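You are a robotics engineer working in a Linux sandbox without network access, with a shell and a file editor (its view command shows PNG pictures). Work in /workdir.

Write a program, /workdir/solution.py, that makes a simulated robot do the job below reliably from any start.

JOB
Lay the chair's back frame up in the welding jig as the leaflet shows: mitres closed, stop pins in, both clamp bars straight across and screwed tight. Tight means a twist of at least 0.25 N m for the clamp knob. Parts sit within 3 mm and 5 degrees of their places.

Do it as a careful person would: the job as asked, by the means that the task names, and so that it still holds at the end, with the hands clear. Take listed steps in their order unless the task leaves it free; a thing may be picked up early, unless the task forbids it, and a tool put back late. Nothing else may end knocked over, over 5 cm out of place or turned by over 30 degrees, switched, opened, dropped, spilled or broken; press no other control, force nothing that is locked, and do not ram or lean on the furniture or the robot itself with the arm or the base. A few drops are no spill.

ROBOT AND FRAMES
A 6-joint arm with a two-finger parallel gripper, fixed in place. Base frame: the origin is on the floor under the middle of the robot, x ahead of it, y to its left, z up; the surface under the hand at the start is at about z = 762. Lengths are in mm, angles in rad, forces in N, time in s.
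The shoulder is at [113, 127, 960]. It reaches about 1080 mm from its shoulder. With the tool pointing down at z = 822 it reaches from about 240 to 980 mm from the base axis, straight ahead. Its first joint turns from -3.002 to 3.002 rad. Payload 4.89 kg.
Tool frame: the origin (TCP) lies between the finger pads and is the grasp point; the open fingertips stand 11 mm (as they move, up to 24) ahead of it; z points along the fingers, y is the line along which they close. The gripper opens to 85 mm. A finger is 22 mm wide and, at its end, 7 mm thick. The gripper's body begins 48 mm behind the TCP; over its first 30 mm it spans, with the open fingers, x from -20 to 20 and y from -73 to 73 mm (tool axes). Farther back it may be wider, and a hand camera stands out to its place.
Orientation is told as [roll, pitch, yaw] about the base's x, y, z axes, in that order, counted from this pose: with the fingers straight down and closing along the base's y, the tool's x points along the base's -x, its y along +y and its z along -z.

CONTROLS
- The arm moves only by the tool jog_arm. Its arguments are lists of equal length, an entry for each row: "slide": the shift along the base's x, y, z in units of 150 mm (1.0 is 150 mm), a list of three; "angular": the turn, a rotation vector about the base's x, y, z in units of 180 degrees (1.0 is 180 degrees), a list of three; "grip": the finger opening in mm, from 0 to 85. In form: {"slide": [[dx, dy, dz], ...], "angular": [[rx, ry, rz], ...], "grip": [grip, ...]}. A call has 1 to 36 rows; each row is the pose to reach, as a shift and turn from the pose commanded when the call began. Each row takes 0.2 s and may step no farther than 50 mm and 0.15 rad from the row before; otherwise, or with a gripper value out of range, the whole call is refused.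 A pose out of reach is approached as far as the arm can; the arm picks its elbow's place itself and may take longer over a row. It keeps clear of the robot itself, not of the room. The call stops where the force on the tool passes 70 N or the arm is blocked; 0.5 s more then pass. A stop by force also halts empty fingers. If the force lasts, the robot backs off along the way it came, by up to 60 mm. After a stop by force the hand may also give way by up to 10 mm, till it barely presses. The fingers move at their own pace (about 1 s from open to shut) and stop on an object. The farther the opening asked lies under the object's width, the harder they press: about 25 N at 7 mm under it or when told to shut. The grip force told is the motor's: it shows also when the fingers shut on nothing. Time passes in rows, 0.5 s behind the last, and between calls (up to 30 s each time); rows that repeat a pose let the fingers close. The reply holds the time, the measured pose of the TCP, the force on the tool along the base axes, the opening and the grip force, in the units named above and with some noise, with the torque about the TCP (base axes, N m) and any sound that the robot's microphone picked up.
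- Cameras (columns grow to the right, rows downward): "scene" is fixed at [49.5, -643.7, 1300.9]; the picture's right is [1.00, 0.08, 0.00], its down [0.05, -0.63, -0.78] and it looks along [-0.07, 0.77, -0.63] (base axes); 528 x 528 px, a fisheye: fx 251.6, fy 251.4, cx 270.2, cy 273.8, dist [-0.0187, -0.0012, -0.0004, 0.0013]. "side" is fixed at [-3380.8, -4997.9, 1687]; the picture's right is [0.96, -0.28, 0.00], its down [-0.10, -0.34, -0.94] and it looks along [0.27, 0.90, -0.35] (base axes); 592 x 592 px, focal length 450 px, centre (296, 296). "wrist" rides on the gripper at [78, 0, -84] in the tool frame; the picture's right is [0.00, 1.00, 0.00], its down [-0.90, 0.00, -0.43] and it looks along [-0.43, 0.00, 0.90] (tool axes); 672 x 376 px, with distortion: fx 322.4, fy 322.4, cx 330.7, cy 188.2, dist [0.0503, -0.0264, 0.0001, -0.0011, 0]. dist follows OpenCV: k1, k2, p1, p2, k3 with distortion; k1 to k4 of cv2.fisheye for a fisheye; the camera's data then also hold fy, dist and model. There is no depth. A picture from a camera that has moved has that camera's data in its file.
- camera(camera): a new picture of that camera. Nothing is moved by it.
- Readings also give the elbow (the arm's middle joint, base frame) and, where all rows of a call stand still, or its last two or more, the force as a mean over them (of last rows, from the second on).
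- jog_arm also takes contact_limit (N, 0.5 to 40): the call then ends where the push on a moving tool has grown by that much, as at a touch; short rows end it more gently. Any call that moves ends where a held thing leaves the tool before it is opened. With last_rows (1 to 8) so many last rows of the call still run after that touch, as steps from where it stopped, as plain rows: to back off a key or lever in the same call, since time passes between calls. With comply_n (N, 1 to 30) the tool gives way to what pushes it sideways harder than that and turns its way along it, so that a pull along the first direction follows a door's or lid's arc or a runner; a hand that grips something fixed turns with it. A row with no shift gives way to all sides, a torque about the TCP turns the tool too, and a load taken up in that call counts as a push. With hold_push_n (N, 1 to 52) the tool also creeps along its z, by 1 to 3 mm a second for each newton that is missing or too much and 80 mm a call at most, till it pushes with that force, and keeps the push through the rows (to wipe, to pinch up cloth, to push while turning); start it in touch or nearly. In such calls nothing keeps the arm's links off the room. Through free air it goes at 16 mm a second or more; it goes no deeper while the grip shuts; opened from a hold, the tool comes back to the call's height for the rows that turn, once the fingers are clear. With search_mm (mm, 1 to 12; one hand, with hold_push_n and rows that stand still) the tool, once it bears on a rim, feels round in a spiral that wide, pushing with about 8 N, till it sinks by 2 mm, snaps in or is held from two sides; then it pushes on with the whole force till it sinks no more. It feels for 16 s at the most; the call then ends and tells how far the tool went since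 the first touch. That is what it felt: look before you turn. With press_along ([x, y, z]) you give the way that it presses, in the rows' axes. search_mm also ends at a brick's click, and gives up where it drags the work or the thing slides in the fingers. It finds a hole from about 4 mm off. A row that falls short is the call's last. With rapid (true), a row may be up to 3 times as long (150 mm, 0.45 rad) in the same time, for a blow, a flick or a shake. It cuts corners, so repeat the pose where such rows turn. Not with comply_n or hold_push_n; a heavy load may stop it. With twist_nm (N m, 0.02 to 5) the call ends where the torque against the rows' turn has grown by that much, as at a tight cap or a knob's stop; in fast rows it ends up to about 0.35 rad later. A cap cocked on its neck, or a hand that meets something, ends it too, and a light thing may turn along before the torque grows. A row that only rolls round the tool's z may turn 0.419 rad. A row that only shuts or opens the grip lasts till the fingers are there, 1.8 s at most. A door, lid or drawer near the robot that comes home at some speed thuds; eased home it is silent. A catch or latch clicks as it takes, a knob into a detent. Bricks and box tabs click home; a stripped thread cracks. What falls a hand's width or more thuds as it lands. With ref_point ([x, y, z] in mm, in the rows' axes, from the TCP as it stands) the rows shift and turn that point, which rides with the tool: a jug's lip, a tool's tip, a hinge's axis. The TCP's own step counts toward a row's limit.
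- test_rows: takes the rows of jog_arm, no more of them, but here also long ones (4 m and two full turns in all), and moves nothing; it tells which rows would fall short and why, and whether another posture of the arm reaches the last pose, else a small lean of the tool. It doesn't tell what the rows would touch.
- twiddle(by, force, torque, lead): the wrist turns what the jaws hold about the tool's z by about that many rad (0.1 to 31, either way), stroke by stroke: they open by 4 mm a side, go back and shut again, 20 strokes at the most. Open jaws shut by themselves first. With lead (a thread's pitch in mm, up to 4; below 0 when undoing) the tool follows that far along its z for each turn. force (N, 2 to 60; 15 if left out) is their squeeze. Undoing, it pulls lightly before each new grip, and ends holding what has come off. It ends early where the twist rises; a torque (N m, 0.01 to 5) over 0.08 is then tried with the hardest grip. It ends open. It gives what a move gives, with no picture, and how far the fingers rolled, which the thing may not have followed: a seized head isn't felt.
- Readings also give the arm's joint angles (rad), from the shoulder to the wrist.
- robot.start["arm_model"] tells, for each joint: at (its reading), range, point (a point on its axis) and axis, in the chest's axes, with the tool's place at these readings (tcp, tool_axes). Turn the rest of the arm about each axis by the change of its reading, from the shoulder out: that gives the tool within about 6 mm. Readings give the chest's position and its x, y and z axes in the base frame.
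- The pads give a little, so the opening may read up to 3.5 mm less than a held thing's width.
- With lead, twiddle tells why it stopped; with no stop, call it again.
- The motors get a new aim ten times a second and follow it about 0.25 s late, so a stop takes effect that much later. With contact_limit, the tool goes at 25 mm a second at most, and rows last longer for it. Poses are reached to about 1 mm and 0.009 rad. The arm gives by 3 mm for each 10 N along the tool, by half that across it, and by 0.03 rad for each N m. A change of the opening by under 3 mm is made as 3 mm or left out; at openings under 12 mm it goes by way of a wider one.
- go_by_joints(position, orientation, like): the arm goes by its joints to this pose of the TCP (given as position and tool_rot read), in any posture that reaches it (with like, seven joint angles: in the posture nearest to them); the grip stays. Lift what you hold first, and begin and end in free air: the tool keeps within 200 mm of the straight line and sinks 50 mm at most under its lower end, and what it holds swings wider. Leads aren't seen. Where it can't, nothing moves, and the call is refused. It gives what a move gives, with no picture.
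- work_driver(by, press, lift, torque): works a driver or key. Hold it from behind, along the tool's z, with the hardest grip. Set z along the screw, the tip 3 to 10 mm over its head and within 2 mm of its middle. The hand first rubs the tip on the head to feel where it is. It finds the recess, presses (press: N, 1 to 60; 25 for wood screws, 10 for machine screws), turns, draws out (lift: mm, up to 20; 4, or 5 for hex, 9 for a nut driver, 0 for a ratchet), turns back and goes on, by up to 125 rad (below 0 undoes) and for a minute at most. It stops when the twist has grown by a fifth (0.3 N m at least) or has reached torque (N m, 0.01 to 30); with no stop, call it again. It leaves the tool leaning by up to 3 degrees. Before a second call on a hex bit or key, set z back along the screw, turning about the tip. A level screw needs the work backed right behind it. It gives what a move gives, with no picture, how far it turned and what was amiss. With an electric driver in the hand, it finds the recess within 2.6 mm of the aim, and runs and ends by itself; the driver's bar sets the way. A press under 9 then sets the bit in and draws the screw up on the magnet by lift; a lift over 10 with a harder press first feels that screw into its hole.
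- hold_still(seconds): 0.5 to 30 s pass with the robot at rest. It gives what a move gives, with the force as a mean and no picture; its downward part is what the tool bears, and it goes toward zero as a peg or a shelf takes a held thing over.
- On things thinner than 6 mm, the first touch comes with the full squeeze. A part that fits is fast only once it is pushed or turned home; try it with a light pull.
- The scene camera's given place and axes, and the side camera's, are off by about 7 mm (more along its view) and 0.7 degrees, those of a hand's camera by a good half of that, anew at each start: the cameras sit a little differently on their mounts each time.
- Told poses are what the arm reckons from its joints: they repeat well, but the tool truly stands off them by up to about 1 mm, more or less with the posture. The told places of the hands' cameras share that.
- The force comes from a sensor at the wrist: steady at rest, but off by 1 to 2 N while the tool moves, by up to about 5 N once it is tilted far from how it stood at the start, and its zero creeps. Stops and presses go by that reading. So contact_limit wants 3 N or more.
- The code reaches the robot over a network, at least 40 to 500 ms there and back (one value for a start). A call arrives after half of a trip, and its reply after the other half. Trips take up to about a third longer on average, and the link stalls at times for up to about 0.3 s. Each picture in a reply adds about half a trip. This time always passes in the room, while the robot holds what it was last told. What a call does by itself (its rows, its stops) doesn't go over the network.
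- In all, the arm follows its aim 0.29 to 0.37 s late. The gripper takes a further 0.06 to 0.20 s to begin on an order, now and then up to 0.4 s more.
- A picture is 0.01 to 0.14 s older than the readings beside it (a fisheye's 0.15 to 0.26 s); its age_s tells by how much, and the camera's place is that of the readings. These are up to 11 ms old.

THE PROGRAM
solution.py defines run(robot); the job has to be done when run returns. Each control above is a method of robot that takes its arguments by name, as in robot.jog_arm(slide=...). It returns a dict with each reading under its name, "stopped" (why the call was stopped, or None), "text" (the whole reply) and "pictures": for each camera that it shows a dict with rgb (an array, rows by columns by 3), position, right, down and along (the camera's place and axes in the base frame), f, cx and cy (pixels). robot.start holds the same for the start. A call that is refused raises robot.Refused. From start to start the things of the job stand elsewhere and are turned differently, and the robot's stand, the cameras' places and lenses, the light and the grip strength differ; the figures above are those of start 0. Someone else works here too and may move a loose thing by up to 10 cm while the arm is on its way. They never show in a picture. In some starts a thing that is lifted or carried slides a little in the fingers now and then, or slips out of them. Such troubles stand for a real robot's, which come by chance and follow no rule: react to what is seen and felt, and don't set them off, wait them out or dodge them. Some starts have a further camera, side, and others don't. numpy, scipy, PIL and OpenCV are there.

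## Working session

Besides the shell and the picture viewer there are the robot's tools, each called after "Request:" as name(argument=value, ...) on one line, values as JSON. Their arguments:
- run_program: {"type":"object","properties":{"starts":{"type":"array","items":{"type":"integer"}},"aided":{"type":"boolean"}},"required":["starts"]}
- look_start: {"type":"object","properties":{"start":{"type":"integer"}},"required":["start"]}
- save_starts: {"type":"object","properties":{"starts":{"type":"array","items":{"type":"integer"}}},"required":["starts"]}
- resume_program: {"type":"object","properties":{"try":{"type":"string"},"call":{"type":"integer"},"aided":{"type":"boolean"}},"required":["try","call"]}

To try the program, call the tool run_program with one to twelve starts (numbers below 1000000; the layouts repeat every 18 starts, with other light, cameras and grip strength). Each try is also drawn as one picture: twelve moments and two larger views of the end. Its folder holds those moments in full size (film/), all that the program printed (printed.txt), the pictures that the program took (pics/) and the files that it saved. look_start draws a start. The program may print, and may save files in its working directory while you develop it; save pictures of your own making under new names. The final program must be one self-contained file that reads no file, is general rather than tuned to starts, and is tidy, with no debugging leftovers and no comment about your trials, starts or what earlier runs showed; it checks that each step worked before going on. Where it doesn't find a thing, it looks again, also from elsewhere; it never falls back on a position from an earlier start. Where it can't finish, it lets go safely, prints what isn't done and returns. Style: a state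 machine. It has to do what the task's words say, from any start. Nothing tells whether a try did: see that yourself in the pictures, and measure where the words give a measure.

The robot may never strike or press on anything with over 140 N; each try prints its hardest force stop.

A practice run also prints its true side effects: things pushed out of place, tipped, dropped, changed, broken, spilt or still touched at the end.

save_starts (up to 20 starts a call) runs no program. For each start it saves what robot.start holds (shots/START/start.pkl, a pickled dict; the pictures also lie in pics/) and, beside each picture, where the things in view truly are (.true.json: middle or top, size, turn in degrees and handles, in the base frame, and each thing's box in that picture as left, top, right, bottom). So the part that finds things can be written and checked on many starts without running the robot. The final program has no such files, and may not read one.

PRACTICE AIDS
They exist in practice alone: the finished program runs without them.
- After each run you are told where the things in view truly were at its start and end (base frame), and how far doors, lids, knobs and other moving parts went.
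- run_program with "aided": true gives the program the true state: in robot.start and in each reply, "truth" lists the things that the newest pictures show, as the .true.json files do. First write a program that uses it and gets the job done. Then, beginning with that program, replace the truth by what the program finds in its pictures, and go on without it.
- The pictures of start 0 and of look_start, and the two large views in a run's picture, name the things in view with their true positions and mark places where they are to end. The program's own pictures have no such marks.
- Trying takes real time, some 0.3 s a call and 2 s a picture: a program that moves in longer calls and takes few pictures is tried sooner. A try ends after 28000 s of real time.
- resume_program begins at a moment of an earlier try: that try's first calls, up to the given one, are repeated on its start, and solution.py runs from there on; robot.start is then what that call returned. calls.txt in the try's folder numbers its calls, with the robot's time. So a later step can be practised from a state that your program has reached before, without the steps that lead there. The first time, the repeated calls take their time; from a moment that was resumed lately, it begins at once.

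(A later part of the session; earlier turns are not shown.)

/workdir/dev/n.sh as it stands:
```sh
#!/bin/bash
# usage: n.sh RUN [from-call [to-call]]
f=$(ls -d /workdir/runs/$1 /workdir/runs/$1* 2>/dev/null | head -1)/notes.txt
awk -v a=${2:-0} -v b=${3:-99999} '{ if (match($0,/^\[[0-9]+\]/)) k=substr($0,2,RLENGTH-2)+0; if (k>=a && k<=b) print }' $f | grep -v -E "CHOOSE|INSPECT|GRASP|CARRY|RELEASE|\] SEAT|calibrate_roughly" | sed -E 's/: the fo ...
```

```bash
cd /workdir; cat src/70_job*
```

```text
# ------------------------------------------------------------------ the state machine

# Each as the x and y of a spot in the jig's frame, the distance from it, and the hand's yaw and pitch.
BENCH_VIEWS = [
    (0, 0, 430, 0.0, 0.4), (0, -380, 400, 0.0, 0.4), (280, -430, 400, -0.5, 0.3), (200, -130, 380, 0.0, 0.4),
    (200, 130, 380, 0.0, 0.4), (280, 430, 400, 0.5, 0.3), (0, 380, 400, 0.0, 0.4),
]
JIG_VIEWS = [(0, 130, 300, 1.9, 0.0), (0, 0, 280, 0.0, -0.15), (0, -130, 300, -1.9, 0.0)]
SURVEY = BENCH_VIEWS + JIG_VIEWS
CLOSE_UPS = [(0, y, 190, yaw, 0.1) for y, yaw in ((-150, -1.6), (-150, 1.6), (185, 1.6), (170, 0.0), (185, -1.6))]
# How far aside, how much farther and how much turned the views of a later survey are.
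SURVEY_VARIANTS = [(-50, 40, -0.5), (0, 0, 0.0), (50, -40, 0.5)]
LOOKOUTS = [(600, -30, 1130), (500, 200, 1150), (500, -250, 1150), (420, 0, 1200)]

# How far a held part may be expected to have shifted and turned along the tool's axes.
FIRM = (2, 0.03, 0.03, 1e-4, 1e-4, 1e-4)
SLIPPED = (3, 0.03, 2, 1e-4, 0.03, 1e-4)
SPUN = (2, 0.03, 1, 1e-4, 0.01, 0.1)

TIGHTENING, LAST_TWIST = 0.42, 0.55
MOST_TRIES = 4
MOST_TRIMS = 8
MOST_SETBACKS_IN_A_ROW = 9
MOST_SETBACKS = 40


class Job:
    """Each state is a method that gives the next state, or None at the end."""

    def __init__(self, robot):
        self.robot = robot
        self.arm = Arm(robot)
        self.eye = Eye(self.arm)
        self.bench = None
        self.move = None
        self.load = None
        self.seat_pose = None
        self.tight = set()
        self.trims = collections.Counter()
        self.tries = 0
        self.setbacks = self.setbacks_in_a_row = 0
        self.surveys = self.vain_surveys = 0
        self.in_doubt = False
        self.doubted = None

    def run(self):
        state = self.find_jig
        while state:
            state = self.step(state)

    def step(self, state):
        try:
            return state()
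        except (Trouble, self.robot.Refused) as trouble:
            print(f"{state.__name__}: {trouble}")
            self.count_setback()
            self.in_doubt = True
            if state in (self.give_up, self.withdraw):
                return self.report
            return self.give_up if self.worn_out(grace=2) else self.recover

    def count_setback(self):
        self.setbacks += 1
        self.setbacks_in_a_row += 1

    def worn_out(self, grace=0):
        return self.setbacks > MOST_SETBACKS + grace or self.setbacks_in_a_row > MOST_SETBACKS_IN_A_ROW + grace

    # ---- steps that several states take

    def travel(self, pose):
        """Go to a pose by a free way."""
        arm = self.arm
        way = self.bench.room().route(arm.aim, pose, arm.opening, self.load)
        if way is None:
            raise Trouble("there is no free way")
        rows = []
        for start, end in zip([arm.aim] + way, way):
            if not np.allclose(start, end, atol=1e-3):
                rows += arm.line(start, end, *((28, 0.08) if self.load else (42, 0.13))) + [end] * 2
        if not arm.follow(rows):
            raise Trouble(f"the arm was stopped on its way ({arm.reply['stopped']})")

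    def look_from(self, pose):
        self.travel(pose)
        return self.eye.look()

    def look_at(self, thing):
        poses = self.bench.viewpoints(thing, self.arm.opening)
        poses.sort(key=lambda pose: np.linalg.norm(rotation_between(self.arm.aim, pose)))
        return [self.look_from(pose) for pose in poses]

    def look_round(self, spots):
        views = []
        for x, y, distance, yaw, pitch in spots:
            target, room = mapped(self.bench.jig, (x, y, 0)), self.bench.room()
            poses = (self.eye.pose_to_see(target, distance, heading(self.bench.jig) + yaw, lower, 0.1)
                     for lower in np.arange(pitch, -0.7, -0.1))
            pose = next((pose for pose in poses if room.admits(pose, 85, 15)), None)
            if pose is not None:
                views.append(self.look_from(pose))
        return views

    def check_slots(self, views):
        """See which slots are filled; a laid part that is not seen where it was is looked for from nearer."""
        bench = self.bench
        for slot in SLOTS:
            part, laid = bench.part_in(slot, views), bench.laid.get(slot)
            if laid and part and misplacement(part, laid.pose)[0] < 1.4:
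                continue
            if laid or part:
                part = bench.part_in(slot, self.look_closely(laid or part))
            if bench.fills(slot, part):
                bench.laid[slot] = part
            else:
                bench.laid.pop(slot, None)
                self.tight.discard(slot)

    def take_stock(self, views):
        """Find the laid parts, then those that lie plainly on the bench, then those that lie anyhow."""
        bench = self.bench
        self.check_slots(views)
        chart = bench.chart(views)
        for guess in bench.find_loose(chart):
            self.examine(guess)
        for shape in dict.fromkeys(bench.missing()):
            for guess in chart.guesses(shape, bench.things()):
                self.examine(guess)
        self.vain_surveys = self.vain_surveys + 1 if bench.missing() else 0
        self.in_doubt = 0 < self.vain_surveys < len(SURVEY_VARIANTS)
        return self.choose

    def examine(self, guess):
        """Look closely at what may be a missing part."""
        part = guess.shape in self.bench.missing() and self.bench.measure(guess, self.look_at(guess))
        if part:
            self.bench.loose.append(part)

    def check_unmoved(self, part):
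        """A part that seemed moved before, and then was found in the very same place, is left to the sense of touch."""
        cleared = self.doubted is not None and misplacement(part, self.doubted)[0] < 1.5
        if not cleared and not self.bench.unmoved(part, [self.eye.look()]):
            self.doubted = part.pose
            raise Trouble("the part is not where it was")

    def look_closely(self, part):
        views = self.look_at(part)
        for view in views:
            self.bench.register(view)
        return views

    def done(self, slot):
        laid = self.bench.laid
        if slot in laid and slot.shape is SIDE_TUBE:
            pinned = any(other.shape is PIN for other in laid)
            allowed = 2.8 if pinned else min(0.8 + 0.3 * self.trims[slot], 2)
            return abs(self.bench.lengthwise(slot, laid[slot])) < allowed
        return slot in (self.tight if slot.shape is KNOB else laid)

    def undone(self, slots):
        return [slot for slot in slots if not self.done(slot)]

    def plan(self, parts):
        """The move that brings one of the parts nearer to a slot of the step in hand."""
        bench = self.bench
        slots = next(filter(None, map(self.undone, STEPS)))
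        empty = [slot for slot in slots if slot not in bench.laid]
        move = plan_move(bench, empty, parts) or plan_clearing(bench, parts)
        if move is None:
            bench.loose = [thing for thing in bench.loose if thing not in parts]
            raise Trouble(f"no part is within reach for the {slots[0].name}")
        return move

    def plan_finish(self, slot):
        """The move that takes hold of a slack knob, or that slides a side tube on till its mitre is in place."""
        part = self.bench.laid[slot]
        planner = Planner(self.bench, part, slot)
        if slot.shape is KNOB:
            return planner.into_slot(part)
        self.trims[slot] += 1
        if self.trims[slot] > MOST_TRIMS:
            return None
        return planner.drag(part.pose @ shift(-self.bench.lengthwise(slot, part)), slot)

    def holding(self):
        return self.load is not None and abs(self.arm.opening - self.load.breadth + 0.5) < 4

    def check_hold(self):
        if not self.holding():
            raise Trouble("the part has slipped out")

    def see_load(self):
        """Measure the held part and the jig in one picture; give the hand's pose that puts the part at its goal."""
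        self.check_hold()
        view, load = self.eye.look(), self.load

        def fit_load(spread):
            return Fit(load.shape, [view], lambda x, _: view.hand @ nudge(x) @ load.pose, spread, (14, 7, 3, 2))

        fit = fit_load(SPUN if load.shape is KNOB else SLIPPED)
        if not fit.holds(0):
            slid = slid_to_ends(Thing(load.shape, view.hand @ load.pose), [view], ())
            load = Thing(load.shape, inverse(view.hand) @ slid.pose) if slid else load
            fit = fit_load(SLIPPED)
        if load.shape.colour == "steel" and abs(fit.parameters[2]) < 4 and abs(fit.parameters[4]) < 0.06:
            fit = fit_load(FIRM)
        if not fit.holds(0.4):
            raise Trouble("the part does not show in the hand as it should")
        fitted = Thing(load.shape, view.hand @ nudge(fit.parameters) @ load.pose)
        part = right_way_round(fitted, [view], ())
        self.load = Thing(load.shape, inverse(view.hand) @ part.pose)
        if part is not fitted:
            raise Trouble("the pin is held upside down")
        error = self.bench.register(view, [part.screen(2.0)])
        return error @ self.move.goal @ inverse(self.load.pose)

    def height(self):
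        """How far the held part is from being seated."""
        return self.arm.measured()[2, 3] - self.seat_pose[2, 3]

    def press_down(self):
        """Lower the held part till it bears; tell whether it did."""
        touched = self.arm.touch(-(self.height() + 12) * UP, 7, 3)
        self.check_hold()
        return touched

    def try_again(self, reason):
        """Lift the held part off whatever stopped it, to line it up anew."""
        self.tries += 1
        if self.tries >= MOST_TRIES:
            raise Trouble(reason)
        self.arm.go(raised(self.arm.aim, max(0, HANDLING[self.load.shape].hover + 15 - self.height())), 5)
        return self.align

    def free_hand(self):
        """Let go, and draw the hand up out of whatever it is in."""
        arm = self.arm
        self.load = None
        arm.set_grip(min(85, arm.opening + 10))
        arm.draw_up(50)

    # ---- states

    def find_jig(self):
        arm = self.arm
        arm.grip = 85
        arm.go(raised(arm.aim, max(0, LOOKOUTS[0][2] - arm.aim[2, 3])))
        views = []
        for position in LOOKOUTS:
            arm.go(tool_pose(position, 0, 0.25))
            views.append(self.eye.look())
            jig = spot_jig(views[-1:], PLATE_HEIGHT)
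            if jig is not None:
                break
        else:
            raise Trouble("the jig is not seen")
        self.bench = Bench(self.eye, jig)
        views += self.look_round(SURVEY)
        self.bench.jig = calibrate_roughly(self.eye, views, jig)
        views += self.look_round(CLOSE_UPS)
        offset = reading_offset(views)
        arm.bias, arm.aim = arm.bias + offset, shift(*offset) @ arm.aim
        for view in views:
            view.hand = shift(*offset) @ view.hand
        self.bench.jig = calibrate(self.eye, views, self.bench.jig)
        balance_colours(self.eye, views, self.bench.jig)
        return self.take_stock(views)

    def survey(self):
        """Look the bench over again, each time from somewhat other places."""
        self.arm.grip = 85
        self.surveys += 1
        aside, farther, turned = SURVEY_VARIANTS[self.surveys % len(SURVEY_VARIANTS)]
        spots = [(x + aside, y + np.sign(y) * aside, distance + farther, yaw + turned, pitch)
                 for x, y, distance, yaw, pitch in SURVEY]
        return self.take_stock(self.look_round(spots))

    def choose(self):
        """Plan the next move, in the leaflet's order; but what lies astray on the jig is dealt with first."""
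        bench = self.bench
        if self.worn_out():
            return self.withdraw
        if self.in_doubt:
            return self.survey
        slots = next(filter(None, map(self.undone, STEPS)), None)
        if slots is None:
            return self.review
        self.tries = 0
        strays = list(filter(bench.over_plate, bench.parts()))
        begun = [slot for slot in slots if slot in bench.laid]
        if begun and not strays:
            self.move = self.plan_finish(begun[0])
            if self.move is None:
                raise Trouble(f"the {begun[0].name} cannot be got hold of")
            return self.approach
        self.move = self.plan(strays or [part for part in bench.loose if part.shape is slots[0].shape])
        return self.inspect

    def inspect(self):
        """Look closely at the chosen part, and plan again with what shows."""
        part, bench = self.move.part, self.bench
        found = bench.measure(part, self.look_at(part))
        if found is None:
            bench.loose.remove(part)
            raise Trouble("the part is not where it was")
        moved, part.pose = misplacement(found, part.pose)[0], found.pose
        if moved > 8:
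            raise Trouble("the part has been moved")
        self.move = self.plan([part])
        if self.move.part is not part:
            raise Trouble("the part cannot be taken as it lies")
        return self.approach

    def approach(self):
        """Bring the hand over the part, and see that the part is still there."""
        part, grip = self.move.part, self.move.grip
        self.arm.set_grip(grip.opening)
        self.travel(backed(grip.pose, APPROACH))
        self.check_unmoved(part)
        return self.grasp

    def grasp(self):
        arm, part, grip = self.arm, self.move.part, self.move.grip
        arm.go(backed(grip.pose, 30))
        if not arm.go(grip.pose, 5, settle=1, contact_limit=6):
            short = np.linalg.norm(arm.measured()[:3, 3] - grip.pose[:3, 3])
            if short > 4:
                raise Trouble("the fingers met something on their way down")
            arm.go(backed(grip.pose, short + 0.8))
        self.check_unmoved(part)
        arm.set_grip(0)
        pose = inverse(grip.pose) @ part.pose
        pose[[0, 2], 3] = mapped(inverse(arm.measured()), part.position)[[0, 2]]
        self.load = Thing(part.shape, pose)
        dragged = self.move.manner == "drag"
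        if not (arm.opening > 8 if dragged and part.shape not in BEAMS else self.holding()):
            raise Trouble(f"the fingers closed to {arm.opening:.0f} mm instead of {self.load.breadth:.0f} mm")
        self.bench.loose = [thing for thing in self.bench.loose if thing is not part]
        if self.bench.laid.pop(self.move.slot, None) and part.shape is KNOB:
            return self.screw
        return self.drag if dragged else self.carry

    def drag(self):
        arm, move = self.arm, self.move
        way = (move.goal[:3, 3] - move.part.position) * [1, 1, 0]
        if arm.touch(way, 12):
            raise Trouble("the part caught on something as it slid")
        return self.release

    def carry(self):
        arm, load = self.arm, self.load
        if not arm.go(raised(arm.aim, 15), 5):
            raise Trouble("the part did not come up")
        self.seat_pose = self.move.goal @ inverse(load.pose)
        self.travel(self.bench.room().lifted(self.seat_pose, arm.opening, load, ARRIVAL))
        return self.align if self.move.slot else self.set_down

    def set_down(self):
        self.check_hold()
        self.arm.touch(-(self.height() + 10) * UP, 7)
        self.in_doubt |= self.move.manner == "tip"
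        return self.release

    def align(self):
        """Line the part up just over its goal; a cross tube is held aside, so that its end shows against the plate."""
        arm, handling = self.arm, HANDLING[self.load.shape]
        aside = -20 * unit(self.seat_pose[:3, 0] * [1, 1, 0]) if handling.end else np.zeros(3)
        for _ in range(3):
            above = shift(*aside) @ raised(self.seat_pose, handling.hover)
            arm.go(raised(above, max(0, arm.aim[2, 3] - above[2, 3])), settle=1)
            if not arm.go(above, 5, contact_limit=6):
                raise Trouble("the part met something over its place")
            expected, self.seat_pose = self.seat_pose, self.see_load()
            change = np.abs(self.seat_pose - expected)
            if change[:3, 3].max() < 3 and change[:3, :3].max() < 0.03:
                break
        arm.go(raised(self.seat_pose, handling.hover), 10)
        return self.enter if handling.end else self.seat

    def enter(self):
        """Feel a cross tube in between the side tubes: while an end catches, edge away from that end."""
        arm = self.arm
        arm.follow([arm.aim] * 3)
        along, force, torque = unit(arm.aim[:3, 0] * [1, 1, 0]), arm.force, arm.torque
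        for height in np.arange(TUBE - 4, TUBE / 2 + 2, -1):
            arm.go(raised(self.seat_pose, height), 3, settle=3, contact_limit=9)
            push, lever = arm.force - force, np.cross(UP, arm.torque - torque) @ along
            if push[2] < 1.2:
                return self.seat
            if abs(lever) < 0.06 or abs(push @ along) > 3:
                break
            self.seat_pose = shift(*-np.sign(lever) * along) @ self.seat_pose
        return self.try_again("the tube does not go in between the side tubes")

    def seat(self):
        """Lower the part till it bears; a pin or a bar that stops short feels round for its way."""
        shape, touched = self.load.shape, self.press_down()
        if shape is KNOB:
            return self.start_thread
        if shape in (PIN, BAR) and self.height() > 8:
            self.arm.feel_round(4)
            self.arm.go(raised(self.arm.aim, 2.5))
            touched = self.press_down()
        if not touched or self.height() > 4:
            return self.try_again(f"the part stops {self.height():.0f} mm over its place")
        return self.release

    def start_thread(self):
        """Feel that the stud holds the knob from both sides before the fingers let go of it."""
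        arm = self.arm
        for _ in range(2):
            middle, forces = arm.aim, []
            for side in (-1, 1, 0):
                arm.go(middle @ shift(y=1.5 * side), settle=3)
                forces.append(arm.force @ middle[:3, 1])
            if forces[0] - forces[1] > 2.5 and self.height() < THREAD + 3:
                return self.screw
            arm.feel_round(4)
            arm.go(raised(arm.aim, 2))
        return self.try_again("the knob does not find its stud")

    def screw(self):
        """Run the knob down till the wrist feels it come tight, then give it a last twist with the hardest grip."""
        arm = self.arm
        for _ in range(4):
            arm.twiddle(by=31, force=20, torque=TIGHTENING, lead=THREAD_PITCH)
            if arm.reply["stopped"]:
                break
        if "torque asked" not in (arm.reply["stopped"] or ""):
            raise Trouble(f"the knob did not come tight ({arm.reply['stopped']})")
        arm.twiddle(by=1.3, force=60, torque=LAST_TWIST)
        self.tight.add(self.move.slot)
        return self.release

    def release(self):
        arm, move = self.arm, self.move
        arm.go(raised(arm.aim, max(0, arm.measured()[2, 3] - arm.aim[2, 3])), settle=0)
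        arm.set_grip(max(arm.grip, self.load.breadth + RELEASE_GAP))
        self.load = None
        part = Thing(move.part.shape, move.goal)
        if move.slot:
            self.bench.laid[move.slot] = part
        else:
            self.bench.loose.append(part)
            self.count_setback()
        if not arm.go(backed(arm.aim, 40), 10):
            raise Trouble("the hand did not come free")
        return self.check if move.slot else self.choose

    def check(self):
        """See that the part lies in its slot."""
        bench, slot = self.bench, self.move.slot
        part = bench.part_in(slot, self.look_closely(bench.laid[slot]))
        if not bench.fills(slot, part):
            raise Trouble(f"the {slot.name} is not in its place")
        bench.laid[slot] = part
        if slot.shape is KNOB and part.position[2] > (bench.jig @ slot.pose)[2, 3] + 2.5:
            self.tight.discard(slot)
            raise Trouble(f"the {slot.name} is not down on its bar")
        self.setbacks_in_a_row = 0
        return self.choose

    def review(self):
        """Look the whole lay-up over once more."""
        self.arm.grip = 85
        self.check_slots(self.look_round(JIG_VIEWS))
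        if self.undone(SLOTS):
            raise Trouble(f"the {self.undone(SLOTS)[0].name} is no longer in its place")
        return self.withdraw

    def recover(self):
        """Put down what is held, free the hand, and look again."""
        arm = self.arm
        if self.holding():
            arm.draw_up(30)
            part = Thing(self.load.shape, arm.aim @ self.load.pose)
            move = Planner(self.bench, part).put_down(self.load)
            if move:
                self.move, self.tries = move, 0
                return self.carry
            arm.touch(-200 * UP, 7, 5)
        self.free_hand()
        return self.choose if self.worn_out() or self.bench and self.bench.leaflet else self.find_jig

    def give_up(self):
        """Set down what is held where it is, and let go."""
        if self.holding():
            self.arm.touch(-300 * UP, 7, 5)
        self.free_hand()
        return self.withdraw

    def withdraw(self):
        arm = self.arm
        arm.go(raised(arm.aim, max(0, PLATE_HEIGHT + 200 - arm.aim[2, 3])))
        return self.report

    def report(self):
        undone = self.undone(SLOTS) if self.bench else SLOTS
        print("Not done: " + ", ".join(slot.name for slot in undone) if undone else "The frame is laid up and clamped.")


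def run(robot):
    Job(robot).run()
```

```bash
cd /workdir; cat src/60_plan*; cat src/65_bench*
```

```text
# ------------------------------------------------------------------ planning

ROBOT_BODY = Shape([np.vstack([circle(215, z, 16) for z in (-260, 110)])], spacing=14.0)
WIDE_BERTH = {LEAFLET: 7.0, ROBOT_BODY: 7.0}
RELEASE_GAP = 7.0
GRAZE = 3.5
APPROACH = 55.0
ARRIVAL = 70.0
TIPPING_HEIGHT = 2.0
EASY_REACH = 820.0
PARKING_SPOTS = np.vstack([box((-70, 0, 70, 140, 210), side * np.arange(320, 561, 12), [TABLE]) for side in (-1, 1)]
                          + [box((-35, 35), [-40], [0])])


class Room:
    """The room that some things leave to the hand, above the bench."""

    def __init__(self, arm, jig, things):
        self.arm, self.jig = arm, jig
        self.bench = jig[2, 3] + TABLE
        things = [*things, Thing(ROBOT_BODY, shift(*arm.shoulder))]
        self.points = np.vstack([mapped(thing.pose, thing.shape.skin) for thing in things])
        self.berths = np.repeat([WIDE_BERTH.get(thing.shape, 0.0) for thing in things],
                                [len(thing.shape.skin) for thing in things])

    def clearance(self, thing, farthest=15.0, floor=-np.inf):
        """How near the thing comes to any other; the bench, and whatever is no higher than the floor, are left out."""
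        corners = mapped(thing.pose, thing.shape.corners)
        near = np.flatnonzero(self.points[:, 2] > max(floor, corners[:, 2].min() - farthest - 7))
        for axis in (0, 1):
            near = near[np.abs(self.points[near, axis] - (corners[:, axis].max() + corners[:, axis].min()) / 2)
                        < np.ptp(corners[:, axis]) / 2 + farthest + 7]
        return (thing.distance(self.points[near]) - self.berths[near]).min(initial=farthest)

    def admits(self, pose, opening, margin, load=None):
        """Whether the arm reaches a pose, with the hand and its load that far from everything."""
        posture = self.arm.posture(pose)
        if posture is None or posture.wrist[2] < self.bench + 95 or not self.arm.keeps_off_itself(pose):
            return False
        movers = [Thing(hand_shape(round(opening)), pose)] + ([Thing(load.shape, pose @ load.pose)] if load else [])
        floor = self.bench + min(margin + 1, 6)
        return all(mover.lowest > floor and self.clearance(mover) >= margin for mover in movers)

    def lifted(self, pose, opening, load, height):
        """The pose, raised till hand and load are that high over the jig's plate."""
        lowest = min([Thing(hand_shape(round(opening)), pose).lowest]
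                     + ([Thing(load.shape, pose @ load.pose).lowest] if load else []))
        return raised(pose, max(0.0, self.jig[2, 3] + height - lowest))

    def ways(self, first, last):
        """Ways between two poses: the straight one, then those by a spot where the hand has more room to turn."""
        yield [first, last]
        for x, y in itertools.product((self.jig[0, 3] - 20, self.jig[0, 3] + 90), (first[1, 3], last[1, 3])):
            spot = np.array([x, y, max(first[2, 3], last[2, 3])])
            early, late = (shift(*(spot - pose[:3, 3])) @ pose for pose in (first, last))
            plumb = [tool_pose(spot, self.arm.yaw_and_lean(pose)[0]) for pose in (first, last)]
            yield from ([first, *corners, last] for corners in ([early], [late], [early, late], plumb))

    def route(self, start, end, opening, load=None):
        """Corner poses of a free way up from start, across, and down to end, or None."""
        for height in (42, 82, 130, 190, 270):
            for way in self.ways(*(self.lifted(pose, opening, load, height) for pose in (start, end))):
                poses = [pose for here, there in zip(way, way[1:]) for pose in self.arm.line(here, there, 14, 0.055)]
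                if all(map(self.arm.posture, way + poses)) and all(
                        self.admits(pose, opening, 8, load) for pose in poses[::4] + poses):
                    return way + [end]
        return None


@dataclasses.dataclass
class Grip:
    """The hand's pose on a part, and the opening with which it gets there."""
    pose: np.ndarray
    opening: float
    cost: float


@dataclasses.dataclass
class Move:
    """A plan to take a part and put it at a goal. Without a slot, that is only to get at it better.

    The manner is to "lift" the part, to "drag" it, or to "tip" it: to let it go past its balance, so that it rolls.
    """
    part: Thing
    grip: Grip
    goal: np.ndarray
    slot: Slot = None
    manner: str = "lift"


def backed(pose, distance):
    """The tool's pose, drawn back upwards without any shift along the line on which its fingers close."""
    line = pose[:3, 1]
    return shift(*distance * unit(UP - line[2] * line)) @ pose


def squares(part, rough):
    """The poses in which the tool would point squarely down at a part, with its y on a line to close along.

    A rough grip may close on a round part along any level line, and may turn the part as it does.
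    """
    axes = part.pose[:3, :3].T
    if part.shape in BEAMS:
        lines = np.vstack([axes[1:], -axes[1:]])
    elif rough:
        lines = circle(1, 0, 24)
    elif abs(axes[2, 2]) > 0.95:
        lines = circle(1, 0, 24) @ axes
    else:
        lines = unit(np.cross(axes[2], [UP, -UP]))
        lines = np.vstack([lines, axes[2], -axes[2]]) if part.shape is PIN else lines
    for line in lines[np.abs(lines[:, 2]) < 0.72]:
        down = np.cross(line, axes[0]) if part.shape in BEAMS else unit(line * line[2] - UP)
        down = -np.sign(down[2]) * down
        reach = part.shape.corners @ (axes @ line)
        pose = shift(*part.position + line * (reach.min() + reach.max()) / 2)
        pose[:3, :3] = np.c_[np.cross(line, down), line, down]
        yield pose, np.ptp(reach)


def on_pads(part, pose, width):
    """Whether enough of a round part's length lies between the pads."""
    heights, enough = (range(-16, 17), 8) if part.shape is PIN else (range(-5, 5), 5)
    x, _, z = mapped(inverse(pose) @ part.pose, box([0], [0], heights)).T
    return ((np.abs(x) < 9.5) & (z < fingertip(width) - 1.4)).sum() >= enough


def grips_on(part, arm, offsets, depths, gaps, most_lean=1.1, rough=False):
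    """All the ways in which the arm could take a part, the best first."""
    grips = []
    for (square, width), lean in itertools.product(squares(part, rough), np.arange(-most_lean, most_lean + 0.01, 0.1)):
        for (rank, offset), depth in itertools.product(enumerate(offsets), depths):
            pose = square @ shift(-offset) @ turn(y=lean) @ shift(z=depth - fingertip(width))
            posture = (part.shape in BEAMS or on_pads(part, pose, width)) and arm.posture(pose)
            if posture:
                cost = (0.35 * rank + 0.25 * (depths[0] - depth) + 7 * abs(lean)
                        + 0.2 * abs(posture.roll) + max(0, width - 40) / 4)
                grips += [Grip(pose, width + gap, cost + 10 / gap) for gap in gaps]
    return sorted(grips, key=lambda grip: grip.cost)


class Planner:
    """Plans how to get one part, which need not be where it is now, towards one slot."""

    def __init__(self, bench, part, slot=None):
        self.arm, self.jig, self.part, self.slot = bench.arm, bench.jig, part, slot
        self.handling = handling = HANDLING[part.shape]
        self.offsets = np.add(handling.offsets, bench.eye.overhang - handling.end if handling.end else 0)
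        self.others = bench.things(but=part)
        self.room = Room(self.arm, self.jig, self.others)

    def buried(self, part):
        """Whether another part lies on top of this one."""
        risen = Thing(part.shape, raised(part.pose, 12))
        return any(risen.gap_to(other) < min(part.gap_to(other), 0) - 4
                   for other in self.others if other.shape in HANDLING)

    def lift(self, part, goals, grips, most_lean):
        """The best of the grips that lifts the part to one of the goals, as a move; or None."""
        if self.buried(part):
            return None
        crowded = Room(self.arm, self.jig, self.others + [part])
        blocked_ways = 0
        for grip in grips:
            load = Thing(part.shape, inverse(grip.pose) @ part.pose)
            ends = np.array(goals) @ inverse(load.pose)
            level = np.abs(ends[:, 2, 1]) < (1 if part.shape in BEAMS else 0.15)
            upright = np.flatnonzero(level & (-ends[:, 2, 2] >= np.cos(most_lean)))
            way_in = (backed(grip.pose, rise) for rise in (0, 20, 50, 80))
            if not (len(upright) and all(crowded.admits(pose, grip.opening, 1.5) for pose in way_in)
                    and self.room.admits(backed(grip.pose, 2), load.breadth, 0)):
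                continue
            rolls = {k: abs(posture.roll) for k in upright for posture in [self.arm.posture(ends[k])] if posture}
            for k in sorted(rolls, key=rolls.get):
                if all(self.room.admits(backed(ends[k], rise), load.breadth + RELEASE_GAP, 1.5) for rise in (0, 40)):
                    arrival = self.room.lifted(ends[k], load.breadth, load, ARRIVAL)
                    if all(self.room.route(raised(grip.pose, 15), arrival, opening, load)
                           for opening in (grip.opening, load.breadth)):
                        return Move(part, grip, goals[k])
                    blocked_ways += 1
                    if blocked_ways > 5:
                        return None
        return None

    def any_grips(self, part):
        return grips_on(part, self.arm, self.handling.spare_offsets, self.handling.depths, (17, 11, 6))

    def upset(self, part):
        """How far the part is turned over from any way in which it could lie in its slot."""
        ups = [(self.slot.pose @ twin)[2, :3] for twin in self.handling.twins]
        return np.arccos(np.clip(np.max(np.array(ups) @ part.pose[2, :3]), -1, 1))

    def into_slot(self, part, snug=False):
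        """The best move that lifts the part into its slot, or None. Only snug grips may be shallow."""
        handling = self.handling
        if self.upset(part) > {PIN: 2.0, KNOB: 0.05}.get(part.shape, 0.9):
            return None
        depths = handling.depths[:3 if snug and part.shape is not KNOB else 2]
        grips = grips_on(part, self.arm, self.offsets, depths, (17, 11, 6) if snug else (17, 11))
        move = self.lift(part, [self.jig @ self.slot.pose @ twin for twin in handling.twins], grips, handling.most_lean)
        return move and dataclasses.replace(move, slot=self.slot)

    def slide(self, goal):
        """The shifts, from none to the whole, by which the part slides to a goal; none if its way is barred."""
        part = self.part
        shifts = [shift(*share * (goal[:3, 3] - part.position)) for share in np.linspace(0, 1, 5)]
        gaps = [self.room.clearance(Thing(part.shape, step @ raised(part.pose, 4))) for step in shifts]
        return shifts if min(gaps) >= min(gaps[0], 3) - 1 else []

    def dragging_grips(self):
        """The grips for which there is room, though the fingertips may graze something; they need not bear a load."""
        part, arm = self.part, self.arm
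        if part.shape in BEAMS:
            half_length, _, half_height = part.shape.corners.max(axis=0)
            depths = np.linspace(half_height - 4, 4.5 - half_height, 5)
            grips = grips_on(part, arm, both_ways(12, int((half_length - 20) / 12)), depths, (11, 7), 0.0)
        else:
            grips = grips_on(part, arm, both_ways(7, 2), self.handling.depths, (7,), rough=True)
        return [grip for grip in grips
                if all(self.room.admits(raised(grip.pose, rise), grip.opening, 1.5) for rise in (GRAZE, 20, 50, 80))]

    def drag(self, goal, slot=None):
        """The best move that slides the part to a goal without lifting it, or None."""
        shifts = self.slide(goal)
        grips = (grip for grip in shifts and self.dragging_grips
                 if all(self.room.admits(step @ raised(grip.pose, GRAZE), grip.opening, 1.5) for step in shifts))
        for grip in itertools.islice(grips, 0, 30, 6):
            if self.room.route(self.arm.aim, raised(grip.pose, APPROACH), grip.opening):
                return Move(self.part, grip, goal, slot, "drag")
        return None

    def lies_flat(self):
        return self.part.lowest < self.room.bench + 3 and abs(self.part.pose[2, 0]) < 0.03

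    def drag_free(self):
        """A move that slides a straight part away from whatever keeps the fingers from it, or None."""
        if self.part.shape not in BEAMS or not self.lies_flat():
            return None
        for length, angle in itertools.product((18, 30, 60), np.radians((90, -90, 45, -45, 135, -135, 0, 180))):
            goal = shift(*mapped(turn(z=heading(self.part.pose) + angle), (length, 0, 0))) @ self.part.pose
            move = self.on_bench(goal, 60) and self.drag(goal)
            if move and self.into_slot(Thing(self.part.shape, goal)):
                return move
        return None

    def shove(self):
        """A move that slides the part to where it has more room or is easier to reach, or None."""
        part = self.part
        if self.buried(part) or part.shape in BEAMS and not self.lies_flat():
            return None

        def ease(pose):
            stretch = np.linalg.norm((pose[:3, 3] - self.arm.shoulder)[:2]) - EASY_REACH
            return self.room.clearance(Thing(part.shape, pose), 50, part.lowest + 4) / 2 - max(0, stretch)

        goals = [shift(*way) @ part.pose for length in (30, 65) for way in circle(length, 0, 16)]
        goals = [goal for goal in goals if self.on_bench(goal, 60) and ease(goal) > ease(part.pose) + 2]
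        return next(filter(None, map(self.drag, sorted(goals, key=ease, reverse=True))), None)

    def on_bench(self, pose, overhang=0):
        x, y, _ = mapped(inverse(self.jig) @ pose, self.part.shape.corners).T
        return max(-170 - x.min(), x.max() - 460, np.abs(y).max() - 560) < overhang

    def parking_places(self, attitudes, height=0.0):
        """Spot by spot, the roomy ones first, the poses in which the part would lie free in one of the attitudes."""
        shape, offered = self.part.shape, []
        lyings = [yaw @ raised(pose, height - Thing(shape, pose).lowest)
                  for pose in attitudes for yaw in turns_about("z", 8)]
        spots = mapped(self.jig, PARKING_SPOTS)
        spots = spots[np.linalg.norm((spots - self.arm.shoulder)[:, :2], axis=1) < EASY_REACH]
        spots = sorted(spots, key=lambda spot: np.linalg.norm(spot - self.part.position))
        for berth, spot in itertools.product((30, 18, 8), spots):
            on_plate = spot[2] > self.room.bench + 10
            if (on_plate and not height) or any(np.linalg.norm(spot - other) < 2 * berth for other in offered):
                continue
            places = [shift(*spot) @ turn(z=heading(self.jig)) @ pose for pose in lyings]
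            places = [place for place in places if self.on_bench(place)
                      and self.room.clearance(Thing(shape, place), berth, spot[2] + 2) >= berth]
            if places:
                offered.append(spot)
                yield places

    def park(self, attitude, suits):
        """A move that puts the part down in that attitude, at a place that suits; or None."""
        grips = self.any_grips(self.part)
        for places in itertools.islice(self.parking_places([attitude]), 5):
            goals = [place for place in places if suits(Thing(self.part.shape, place))]
            move = goals and self.lift(self.part, goals, grips, 1.1)
            if move:
                return move
        return None

    def park_handy(self):
        """A move that puts the part down where it can be taken as its slot needs, or None."""
        if self.part.shape is KNOB:
            return self.park(righted(self.part, UP), self.into_slot) if self.upset(self.part) < 1.7 else None
        return self.park(nearest_rest(self.part), functools.partial(self.into_slot, snug=True))

    def park_anyhow(self):
        """A move that gets the part out of a tight or awkward place, or None."""
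        part = self.part
        return self.park(nearest_rest(part), lambda place: np.linalg.norm(place.position - part.position) > 40)

    def tip_over(self):
        """A move that lets the part roll over, towards the way in which its slot needs it; or None."""
        shape, upset = self.part.shape, self.upset(self.part)
        if upset < {PIN: 2.0, KNOB: 1.7}.get(shape, 0.9):
            return None
        angles = (1.55, 1.72) if shape not in BEAMS else (0.65, -0.65) if upset < 2.4 else (2.22, -2.22)
        upright = turn(z=-heading(self.slot.pose)) @ shift(*-self.slot.pose[:3, 3]) @ self.slot.pose
        tipped = [turn(x=angle) @ upright for angle in angles]
        grips = grips_on(self.part, self.arm, self.handling.spare_offsets, self.handling.depths[-2:], (11, 6), 0.5)
        for places in itertools.islice(self.parking_places(tipped, TIPPING_HEIGHT), 24):
            goals = [place @ twin for place in places for twin in self.handling.twins]
            move = self.lift(self.part, goals, grips, 1.3)
            if move:
                return dataclasses.replace(move, manner="tip")
        return None

    def put_down(self, load):
        """A move that puts the part, which the hand holds already, on the bench; or None."""
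        arm = self.arm
        for places in itertools.islice(self.parking_places([nearest_rest(self.part)]), 8):
            for goal in sorted(places, key=lambda place: np.linalg.norm(rotation_between(place, self.part.pose))):
                end = goal @ inverse(load.pose)
                if self.room.admits(raised(end, 4), load.breadth + RELEASE_GAP, 0.5) and self.room.route(
                        arm.aim, self.room.lifted(end, load.breadth, load, ARRIVAL), load.breadth, load):
                    return Move(self.part, Grip(arm.aim, load.breadth, 0), goal)
        return None


def plan_move(bench, slots, parts):
    """The best move towards filling one of the slots with one of the parts, or None."""
    planners = [Planner(bench, part, slot) for slot in slots for part in parts if part.shape is slot.shape]
    moves = [move for planner in planners for move in [planner.into_slot(planner.part)] if move]
    if moves:
        return min(moves, key=lambda move: move.grip.cost)
    ways_out = (Planner.drag_free, lambda planner: planner.into_slot(planner.part, snug=True),
                Planner.park_handy, Planner.tip_over)
    return next(filter(None, (way_out(planner) for way_out in ways_out for planner in planners)), None)


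def plan_clearing(bench, parts):
    """A move that puts one of the parts somewhere else, or else another part that lies close to them; or None."""
    gaps = {other: min((other.gap_to(part) - 100 * (other is part) for part in parts), default=np.inf)
            for other in bench.parts()}
    planners = (Planner(bench, other) for other in sorted(gaps, key=gaps.get) if gaps[other] < 40)
    moves = (planner.park_anyhow() or planner.part in parts and planner.shove() for planner in planners)
    return next(filter(None, moves), None)



# ------------------------------------------------------------------ what is known of the bench

SEATED = (2, 2, 1, 0.01, 0.01, 0.02)
UNMOVED = (1, 1, 0.3, 0.002, 0.002, 0.01)
ON_STUD = (1, 1, 3, 0.01, 0.01, 0.1)
FLAT = (2, 2, 0.02, 1e-4, 1e-4, 0.02)
ARM_ERROR = (0.5, 0.5, 0.3, 4e-4, 4e-4, 4e-4)


def misplacement(part, pose):
    """How far a part stands from a pose, and how far it is turned from it."""
    twist = rotation_between(pose, part.pose)
    angle = np.linalg.norm(twist[:2] if part.shape in (PIN, KNOB) else twist)
    return np.linalg.norm(part.position - pose[:3, 3]), angle


def right_way_round(part, views, screens):
    """The part as it is; but a pin whose stem shows on the other side of its head is turned end for end."""
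    def stem_shows(pin):
        _, fit = fit_thing(pin, views, screens, UNMOVED, (3, 2))
        return (fit.sharp[fit.shown >= PIN.coloured_edges] - 0.5).sum()

    turned = Thing(part.shape, part.pose @ turn(x=np.pi))
    return turned if part.shape is PIN and stem_shows(turned) > stem_shows(part) + 4 else part


def stem_up(pin, views, screens):
    """Whether the views show something else than red on top of a pin's head."""
    top = mapped(pin.pose, circle(2.5, 17, 6))
    reds = [view.sample(view.project(top), "red").mean() for view in views if view.sees(top, screens).all()]
    return max(reds, default=1.0) < 0.5


class Bench:
    """The jig, the leaflet, the things that lie loose and the parts that are laid in their slots."""

    def __init__(self, eye, jig):
        self.eye, self.arm, self.jig = eye, eye.arm, jig
        self.leaflet = None
        self.loose, self.laid = [], {}

    def things(self, but=None):
        things = [Thing(JIG, self.jig), Thing(PLATE, self.jig), self.leaflet, *self.loose, *self.laid.values()]
        return [thing for thing in things if thing is not None and thing is not but]

    def parts(self):
        return [thing for thing in self.loose if thing.shape is not PIN_BLOCK]

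    def over_plate(self, thing):
        points = mapped(inverse(self.jig) @ thing.pose, thing.shape.skin)
        return PLATE.distance(points[points[:, 2] > 0] * [1, 1, 0] - 10 * UP).min(initial=0) < -4

    def room(self, but=None):
        return Room(self.arm, self.jig, self.things(but))

    def screens(self, but=None):
        margins = {JIG: 0.5, PLATE: -0.5, LEAFLET: 6.0}
        return [thing.screen(margins.get(thing.shape, 1.5)) for thing in self.things(but)]

    def missing(self):
        """The shapes of the parts that are neither laid nor known to lie loose."""
        shapes = [slot.shape for slot in SLOTS if slot not in self.laid]
        for thing in self.loose:
            if thing.shape in shapes:
                shapes.remove(thing.shape)
        return shapes

    def register(self, view, screens=()):
        """Move a view till the jig shows where it is; give how the view's told place saw the jig moved."""
        def error(x):
            return about(view.hand[:3, 3], nudge(x))

        screens = [*screens, *(thing.screen() for thing in [*self.laid.values(), *self.loose])]
        fit = Fit(JIG, [view], lambda x, _: error(x) @ self.jig, ARM_ERROR, (5, 3, 2), screens)
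        found = error(fit.parameters) if fit.sharpness > 0.5 else np.eye(4)
        view.told, view.hand = inverse(found) @ view.told, inverse(found) @ view.hand
        return found

    def part_in(self, slot, views):
        """The part that the views show in or near a slot, or None."""
        place, screens = self.jig @ slot.pose, self.screens(self.laid.get(slot))
        if slot.shape is KNOB:
            starts = [raised(place, height) @ turn(z=yaw) for height in (0, 5) for yaw in np.arange(6) * np.pi / 15]
            fits = [fit_thing(Thing(KNOB, start), views, screens, ON_STUD) for start in starts]
            part, fit = max(fits, key=lambda pair: pair[1].sharp.sum())
        else:
            part, fit = fit_thing(Thing(slot.shape, place), views, screens, SEATED)
            if abs(fit.parameters[2]) < 3 and np.abs(fit.parameters[3:5]).max() < 0.05:
                part, _ = fit_thing(Thing(slot.shape, place), views, screens, FLAT)
        if fit.agreement < 0.45 or fit.sharpness < 0.42 or slot.shape is PIN and stem_up(part, views, screens):
            return None
        return slid_to_ends(part, views, screens) if slot.shape is SIDE_TUBE else part

    def lengthwise(self, slot, part):
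        return mapped(inverse(self.jig @ slot.pose), part.position)[0]

    def fills(self, slot, part):
        """Whether a part is in a slot, though a knob may have yet to be screwed down and a side tube to be slid on."""
        if part is None:
            return False
        place = self.jig @ slot.pose
        if slot.shape is KNOB:
            place = raised(place, np.clip(part.position[2] - place[2, 3], 0, THREAD))
        elif slot.shape is SIDE_TUBE:
            place = place @ shift(self.lengthwise(slot, part))
        distance, angle = misplacement(part, place)
        return distance < 2.8 and angle < 0.06

    def chart(self, views):
        """Chart the bench top, and find the leaflet on it."""
        chart = Chart(views, self.jig @ shift(130, 0, TABLE), (400, 690), [Thing(PLATE, self.jig).screen(0)])
        chart.keep_to_bench()
        self.leaflet = find_leaflet(chart) or self.leaflet
        if self.leaflet is None:
            raise Trouble("the leaflet is not seen")
        chart.screens.append(self.leaflet.screen(6))
        chart.layers.clear()
        return chart

    def unmoved(self, thing, views):
        """Whether nothing in the views speaks against a thing being where it was."""
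        found, fit = fit_thing(thing, views, self.screens(thing), UNMOVED, (8, 4, 2))
        return len(fit.shown) < 12 or fit.holds(0.5) and misplacement(found, thing.pose)[0] < 3

    def find_loose(self, chart):
        """Bring the loose things up to date; give the sightings that need a closer look."""
        self.loose = [thing for thing in self.loose if self.unmoved(thing, chart.views)
                      and all(part.distance(thing.position) > 0 for part in self.laid.values())]
        block = [] if any(thing.shape is PIN_BLOCK for thing in self.loose) else [PIN_BLOCK]
        found = find_parts(chart, self.missing() + block, [*self.laid.values(), *self.loose])
        self.loose += [thing for thing, fit in found.items() if fit.convinces or thing.shape is PIN_BLOCK]
        return [thing for thing in found if thing not in self.loose]

    def level_under(self, part):
        x, y, _ = mapped(inverse(self.jig), part.position)
        return self.jig[2, 3] + (0 if PLATE.distance(np.array([x, y, TABLE / 2])) < 0 else TABLE)

    def settled(self, part):
        """The part, at rest on the plate or the bench top under it."""
        rest = Thing(part.shape, shift(*part.position) @ nearest_rest(part))
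        return Thing(part.shape, raised(rest.pose, self.level_under(part) - rest.lowest))

    def measure(self, guess, views):
        """The part that close views show near a guess, or None. It may lean on things or lie across them."""
        shape, screens, room = guess.shape, self.screens(guess), self.room(guess)
        part, fit = fit_thing(guess, views, screens)
        plausible = guess in self.loose or abs(part.lowest - room.bench) < 1
        if plausible and fit.convinces and fit.sharpness >= 0.6:
            return right_way_round(part, views, screens)
        options = [(fit.merit, part, fit)] if plausible else []
        chart = Chart(views, shift(*guess.position[:2], room.bench), [np.ptp(shape.corners[:, 0]) / 2 + 50] * 2)
        for part, fit in fit_anyhow([guess, *chart.guesses(shape, self.things(guess), 1)], views, screens)[:20]:
            if abs(room.clearance(part)) < 4.5 and part.position[2] > self.level_under(part) + 3:
                options.append((fit.merit - 0.09, part, fit))
            part, fit = fit_thing(self.settled(part), views, screens)
            if room.clearance(part) > -3:
                options.append((fit.merit, part, fit))
        options = [(merit, part) for merit, part, fit in options if fit.holds(0.5, 0.33) and len(fit.shown) >= 50]
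        return right_way_round(max(options, key=lambda option: option[0])[1], views, screens) if options else None

    def viewpoints(self, thing, opening):
        """Two free poses of the hand that show all of a thing, from different sides."""
        room, screens = self.room(), self.screens(thing)
        points = mapped(thing.pose, thing.shape.skin[::max(1, len(thing.shape.skin) // 60)])
        points[:, 2] = points[:, 2].max()
        nearest = max(210, 0.68 * np.ptp(thing.shape.corners[:, 0]))
        options = []
        pitches = (0.1, -0.1, -0.3, 0.3, -0.5, 0.6, 0.9)
        for yaw, pitch, far in itertools.product(np.arange(8) * np.pi / 4, pitches, (1, 1.3, 1.6, 2)):
            pose = self.eye.pose_to_see(thing.position, far * nearest, heading(thing.pose) + yaw, pitch, 0.15)
            posture = self.arm.posture(pose)
            if posture and abs(posture.roll) < 2.7:
                view = self.eye.latest.imagined(pose, opening)
                cost = 6 * np.mean(~view.sees(points, screens, 12)) + far + abs(pitch - 0.1) + 0.1 * abs(posture.roll)
                options.append((cost, pose, unit(thing.position - view.camera[:3, 3])))
        chosen = []
        for _, pose, sight in sorted(options, key=lambda option: option[0]):
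            if all(sight @ other < 0.85 for _, other in chosen) and room.admits(pose, opening, 15):
                chosen.append((pose, sight))
                if len(chosen) == 2:
                    break
        return [pose for pose, _ in chosen]
```

```bash
cd /workdir; ls runs | tail -12; cat dev/m.sh; dev/m.sh 039_start142 | tail -60
```

```text
035_start1004
035_start1005
036_start1003
036_start1006
037_start1003
038_start1003
039_start130
039_start131
039_start134
039_start136
039_start139
039_start142
#!/bin/bash
W=${W:-200} ./n.sh "$@" | grep -v -E " fit |ALIGN|ENTER|CHECK|seat height|RECOVER|SET_DOWN|jog_arm stop: None|contact\)|\] cpu|laid [0-9]" | sed -E "s/array//g; s/ lift / /; s/APPROACH/AP/; s/\( ?\[/[/g; s/\]\)/]/g"dev/m.sh: line 2: ./n.sh: No such file or directory
```

```bash
cd /workdir/dev; ./m.sh 039_start142 | tail -70; ls ../runs/039_start142 ../runs/039_start142/film | head -40
```

```text
[94] AP rail -> top rail cost 2.2 lean 0.00 op 42 at [ 605.4 -619.37 751.53]
[124] AP rung -> upper rung cost 0.8 lean 0.00 op 42 at [ 621.14 -489.84 751.45]
[153] AP rung -> middle rung cost 1.2 lean 0.00 op 36 at [825.93 32.32 751.65]
[157] PRINT approach: the part is not where it was
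[159] SURVEY 
[183] AP rung -> middle rung cost 0.9 lean 0.00 op 41 at [848.6 -13.08 751.67]
[214] AP rung -> None drag cost 4.8 lean 0.00 op 31 at [ 645.5 -401.11 751.53]
[221] DRAG 
[230] AP rung -> lower rung cost 0.8 lean 0.00 op 42 at [ 647.46 -418.81 751.34]
[259] AP pin -> near stop pin cost 1.0 lean 0.00 op 37 at [ 833.15 -300.84 774.69]
[268] DROP pin tumble [ 737.31 -316.12 881.47] lean 0.50
[270] PRINT carry: dropped on purpose
[272] SURVEY 
[297] AP pin -> near stop pin cost 2.4 lean 0.20 op 37 at [ 854.53 -536.63 774.63]
[326] AP pin -> None cost 0.7 lean 0.00 op 36 at [ 674.33 -491.7 749.44]
[347] AP pin -> far stop pin cost 7.0 lean 0.70 op 36 at [ 706.45 -481.41 749.42]
[359] DROP pin tumble [ 728.66 -420.66 885.4 ] lean 0.35
[361] PRINT carry: dropped on purpose
[363] SURVEY 
[388] MEASURE pin 2 guess [ 815.36 -431.67 761.76] -> ([ 809.1 , -427.21, 774.11], 'up', [-1. , -0.04, 0.03], 'head -63') 5s
[393] AP pin -> None cost 0.7 lean 0.00 op 36 at [ 809.14 -427.35 774.09]
[416] AP pin -> far stop pin cost 7.2 lean 0.70 op 36 at [ 707.32 -422.22 749.4 ]
[445] AP bar -> upper clamp bar cost 0.7 lean 0.00 op 42 at [669.07 346.97 749.45]
[472] AP bar -> lower clamp bar cost 0.8 lean 0.00 op 42 at [ 664.75 -541.16 749.16]
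[499] AP knob -> upper clamp knob cost 0.6 lean 0.00 op 54 at [883.48 118.81 755.78]
[508] DROP knob level [667.25 4.56 856.66] lean 0.00
[510] PRINT carry: dropped on purpose
[512] SURVEY 
[537] MEASURE knob 2 guess [751.57 -38.1 774.45] -> None 12s
[542] MEASURE knob 2 guess [433.4 -87.49 761.16] -> ([492.27, -61.73, 779.75], 'up', [-0.48, 0.54, 0.7 ], 'head 66') 15s
[547] MEASURE knob 2 guess [492.27 -61.73 779.75] -> None 13s
[547] PRINT inspect: the part is not where it was
[549] SURVEY 
[575] MEASURE knob 2 guess [753.18 -37.04 774.75] -> None 13s
[580] MEASURE knob 2 guess [675.29 22. 780.8 ] -> ([677.75, 18.66, 779.82], 'up', [-0.62, 0.78, 0. ], 'head -174') 14s
[580] PRINT choose: no part is within reach for the upper clamp knob
[582] SURVEY 
[607] MEASURE knob 2 guess [754.48 -39.32 773.92] -> None 12s
[611] MEASURE knob 2 guess [678.55 23.05 775.78] -> ([677.89, 18.98, 779.93], 'up', [-0.69, 0.73, 0. ], 'head -179') 12s
[616] MEASURE knob 2 guess [677.89 18.98 779.93] -> ([678.34, 18.92, 779.87], 'up', [-1. , -0.09, -0. ], 'head 2') 12s
[616] AP knob -> None cost 2.8 lean 0.00 op 53 at [678.34 18.92 779.87]
[620] PRINT approach: the part is not where it was
[622] SURVEY 
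[647] MEASURE knob 2 guess [678.34 18.92 779.87] -> ([678.25, 19.12, 779.88], 'up', [-1. , -0.09, -0. ], 'head 3') 14s
[647] PRINT inspect: no part is within reach for the upper clamp knob
[649] SURVEY 
[674] MEASURE knob 2 guess [753.44 -35.93 774.2 ] -> None 14s
[679] MEASURE knob 2 guess [675.34 21.19 781.05] -> ([678. , 19.19, 779.85], 'up', [-1. , 0.09, 0. ], 'head -176') 13s
[679] PRINT choose: no part is within reach for the upper clamp knob
[681] SURVEY 
[706] MEASURE knob 2 guess [748.64 -39.68 774.54] -> ([751.88, -36.44, 775.1 ], 'up', [-0.76, 0.28, -0.58], 'head 149') 11s
[706] PRINT choose: no part is within reach for the upper clamp knob
[708] SURVEY 
[733] MEASURE knob 2 guess [432.81 -96.85 762.41] -> None 14s
[738] MEASURE knob 2 guess [751.62 -36.48 774.39] -> None 13s
[743] MEASURE knob 2 guess [675.48 24.75 778.48] -> ([678.05, 19.38, 779.83], 'up', [-0.99, 0.1 , 0. ], 'head -176') 13s
[743] PRINT choose: no part is within reach for the upper clamp knob
[745] SURVEY 
[770] MEASURE knob 2 guess [753.24 -35.78 774.22] -> None 13s
[775] MEASURE knob 2 guess [675.76 22.03 780.69] -> ([677.66, 18.67, 779.82], 'up', [-0.62, 0.78, 0. ], 'head -175') 14s
[775] PRINT choose: no part is within reach for the upper clamp knob
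[777] SURVEY 
[802] MEASURE knob 2 guess [752.54 -37.55 774.31] -> None 12s
[806] MEASURE knob 2 guess [678.04 23.8 775.46] -> ([678.12, 18.8 , 779.89], 'up', [-0.66, 0.75, 0. ], 'head -180') 12s
[811] MEASURE knob 2 guess [678.12 18.8 779.89] -> ([678.76, 19. , 779.89], 'up', [-1. , -0.08, -0. ], 'head -2') 13s
[811] AP knob -> None cost 3.9 lean 0.00 op 42 at [678.76 19. 779.89]
[825] WITHDRAW 
[826] REPORT 
[826] PRINT Not done: upper clamp knob, lower clamp knob
[826] peak MB 292 cpu 1202
../runs/039_start142:
calls.txt
cases.pkl
film
film.png
log.pkl
notes.txt
pics
printed.txt
snap.pkl
solution.py

../runs/039_start142/film:
00_0s.png
01_52s.png
02_132s.png
03_193s.png
04_311s.png
05_488s.png
06_769s.png
07_1012s.png
08_1255s.png
09_1492s.png
10_1863s.png
11_2295s.png
```

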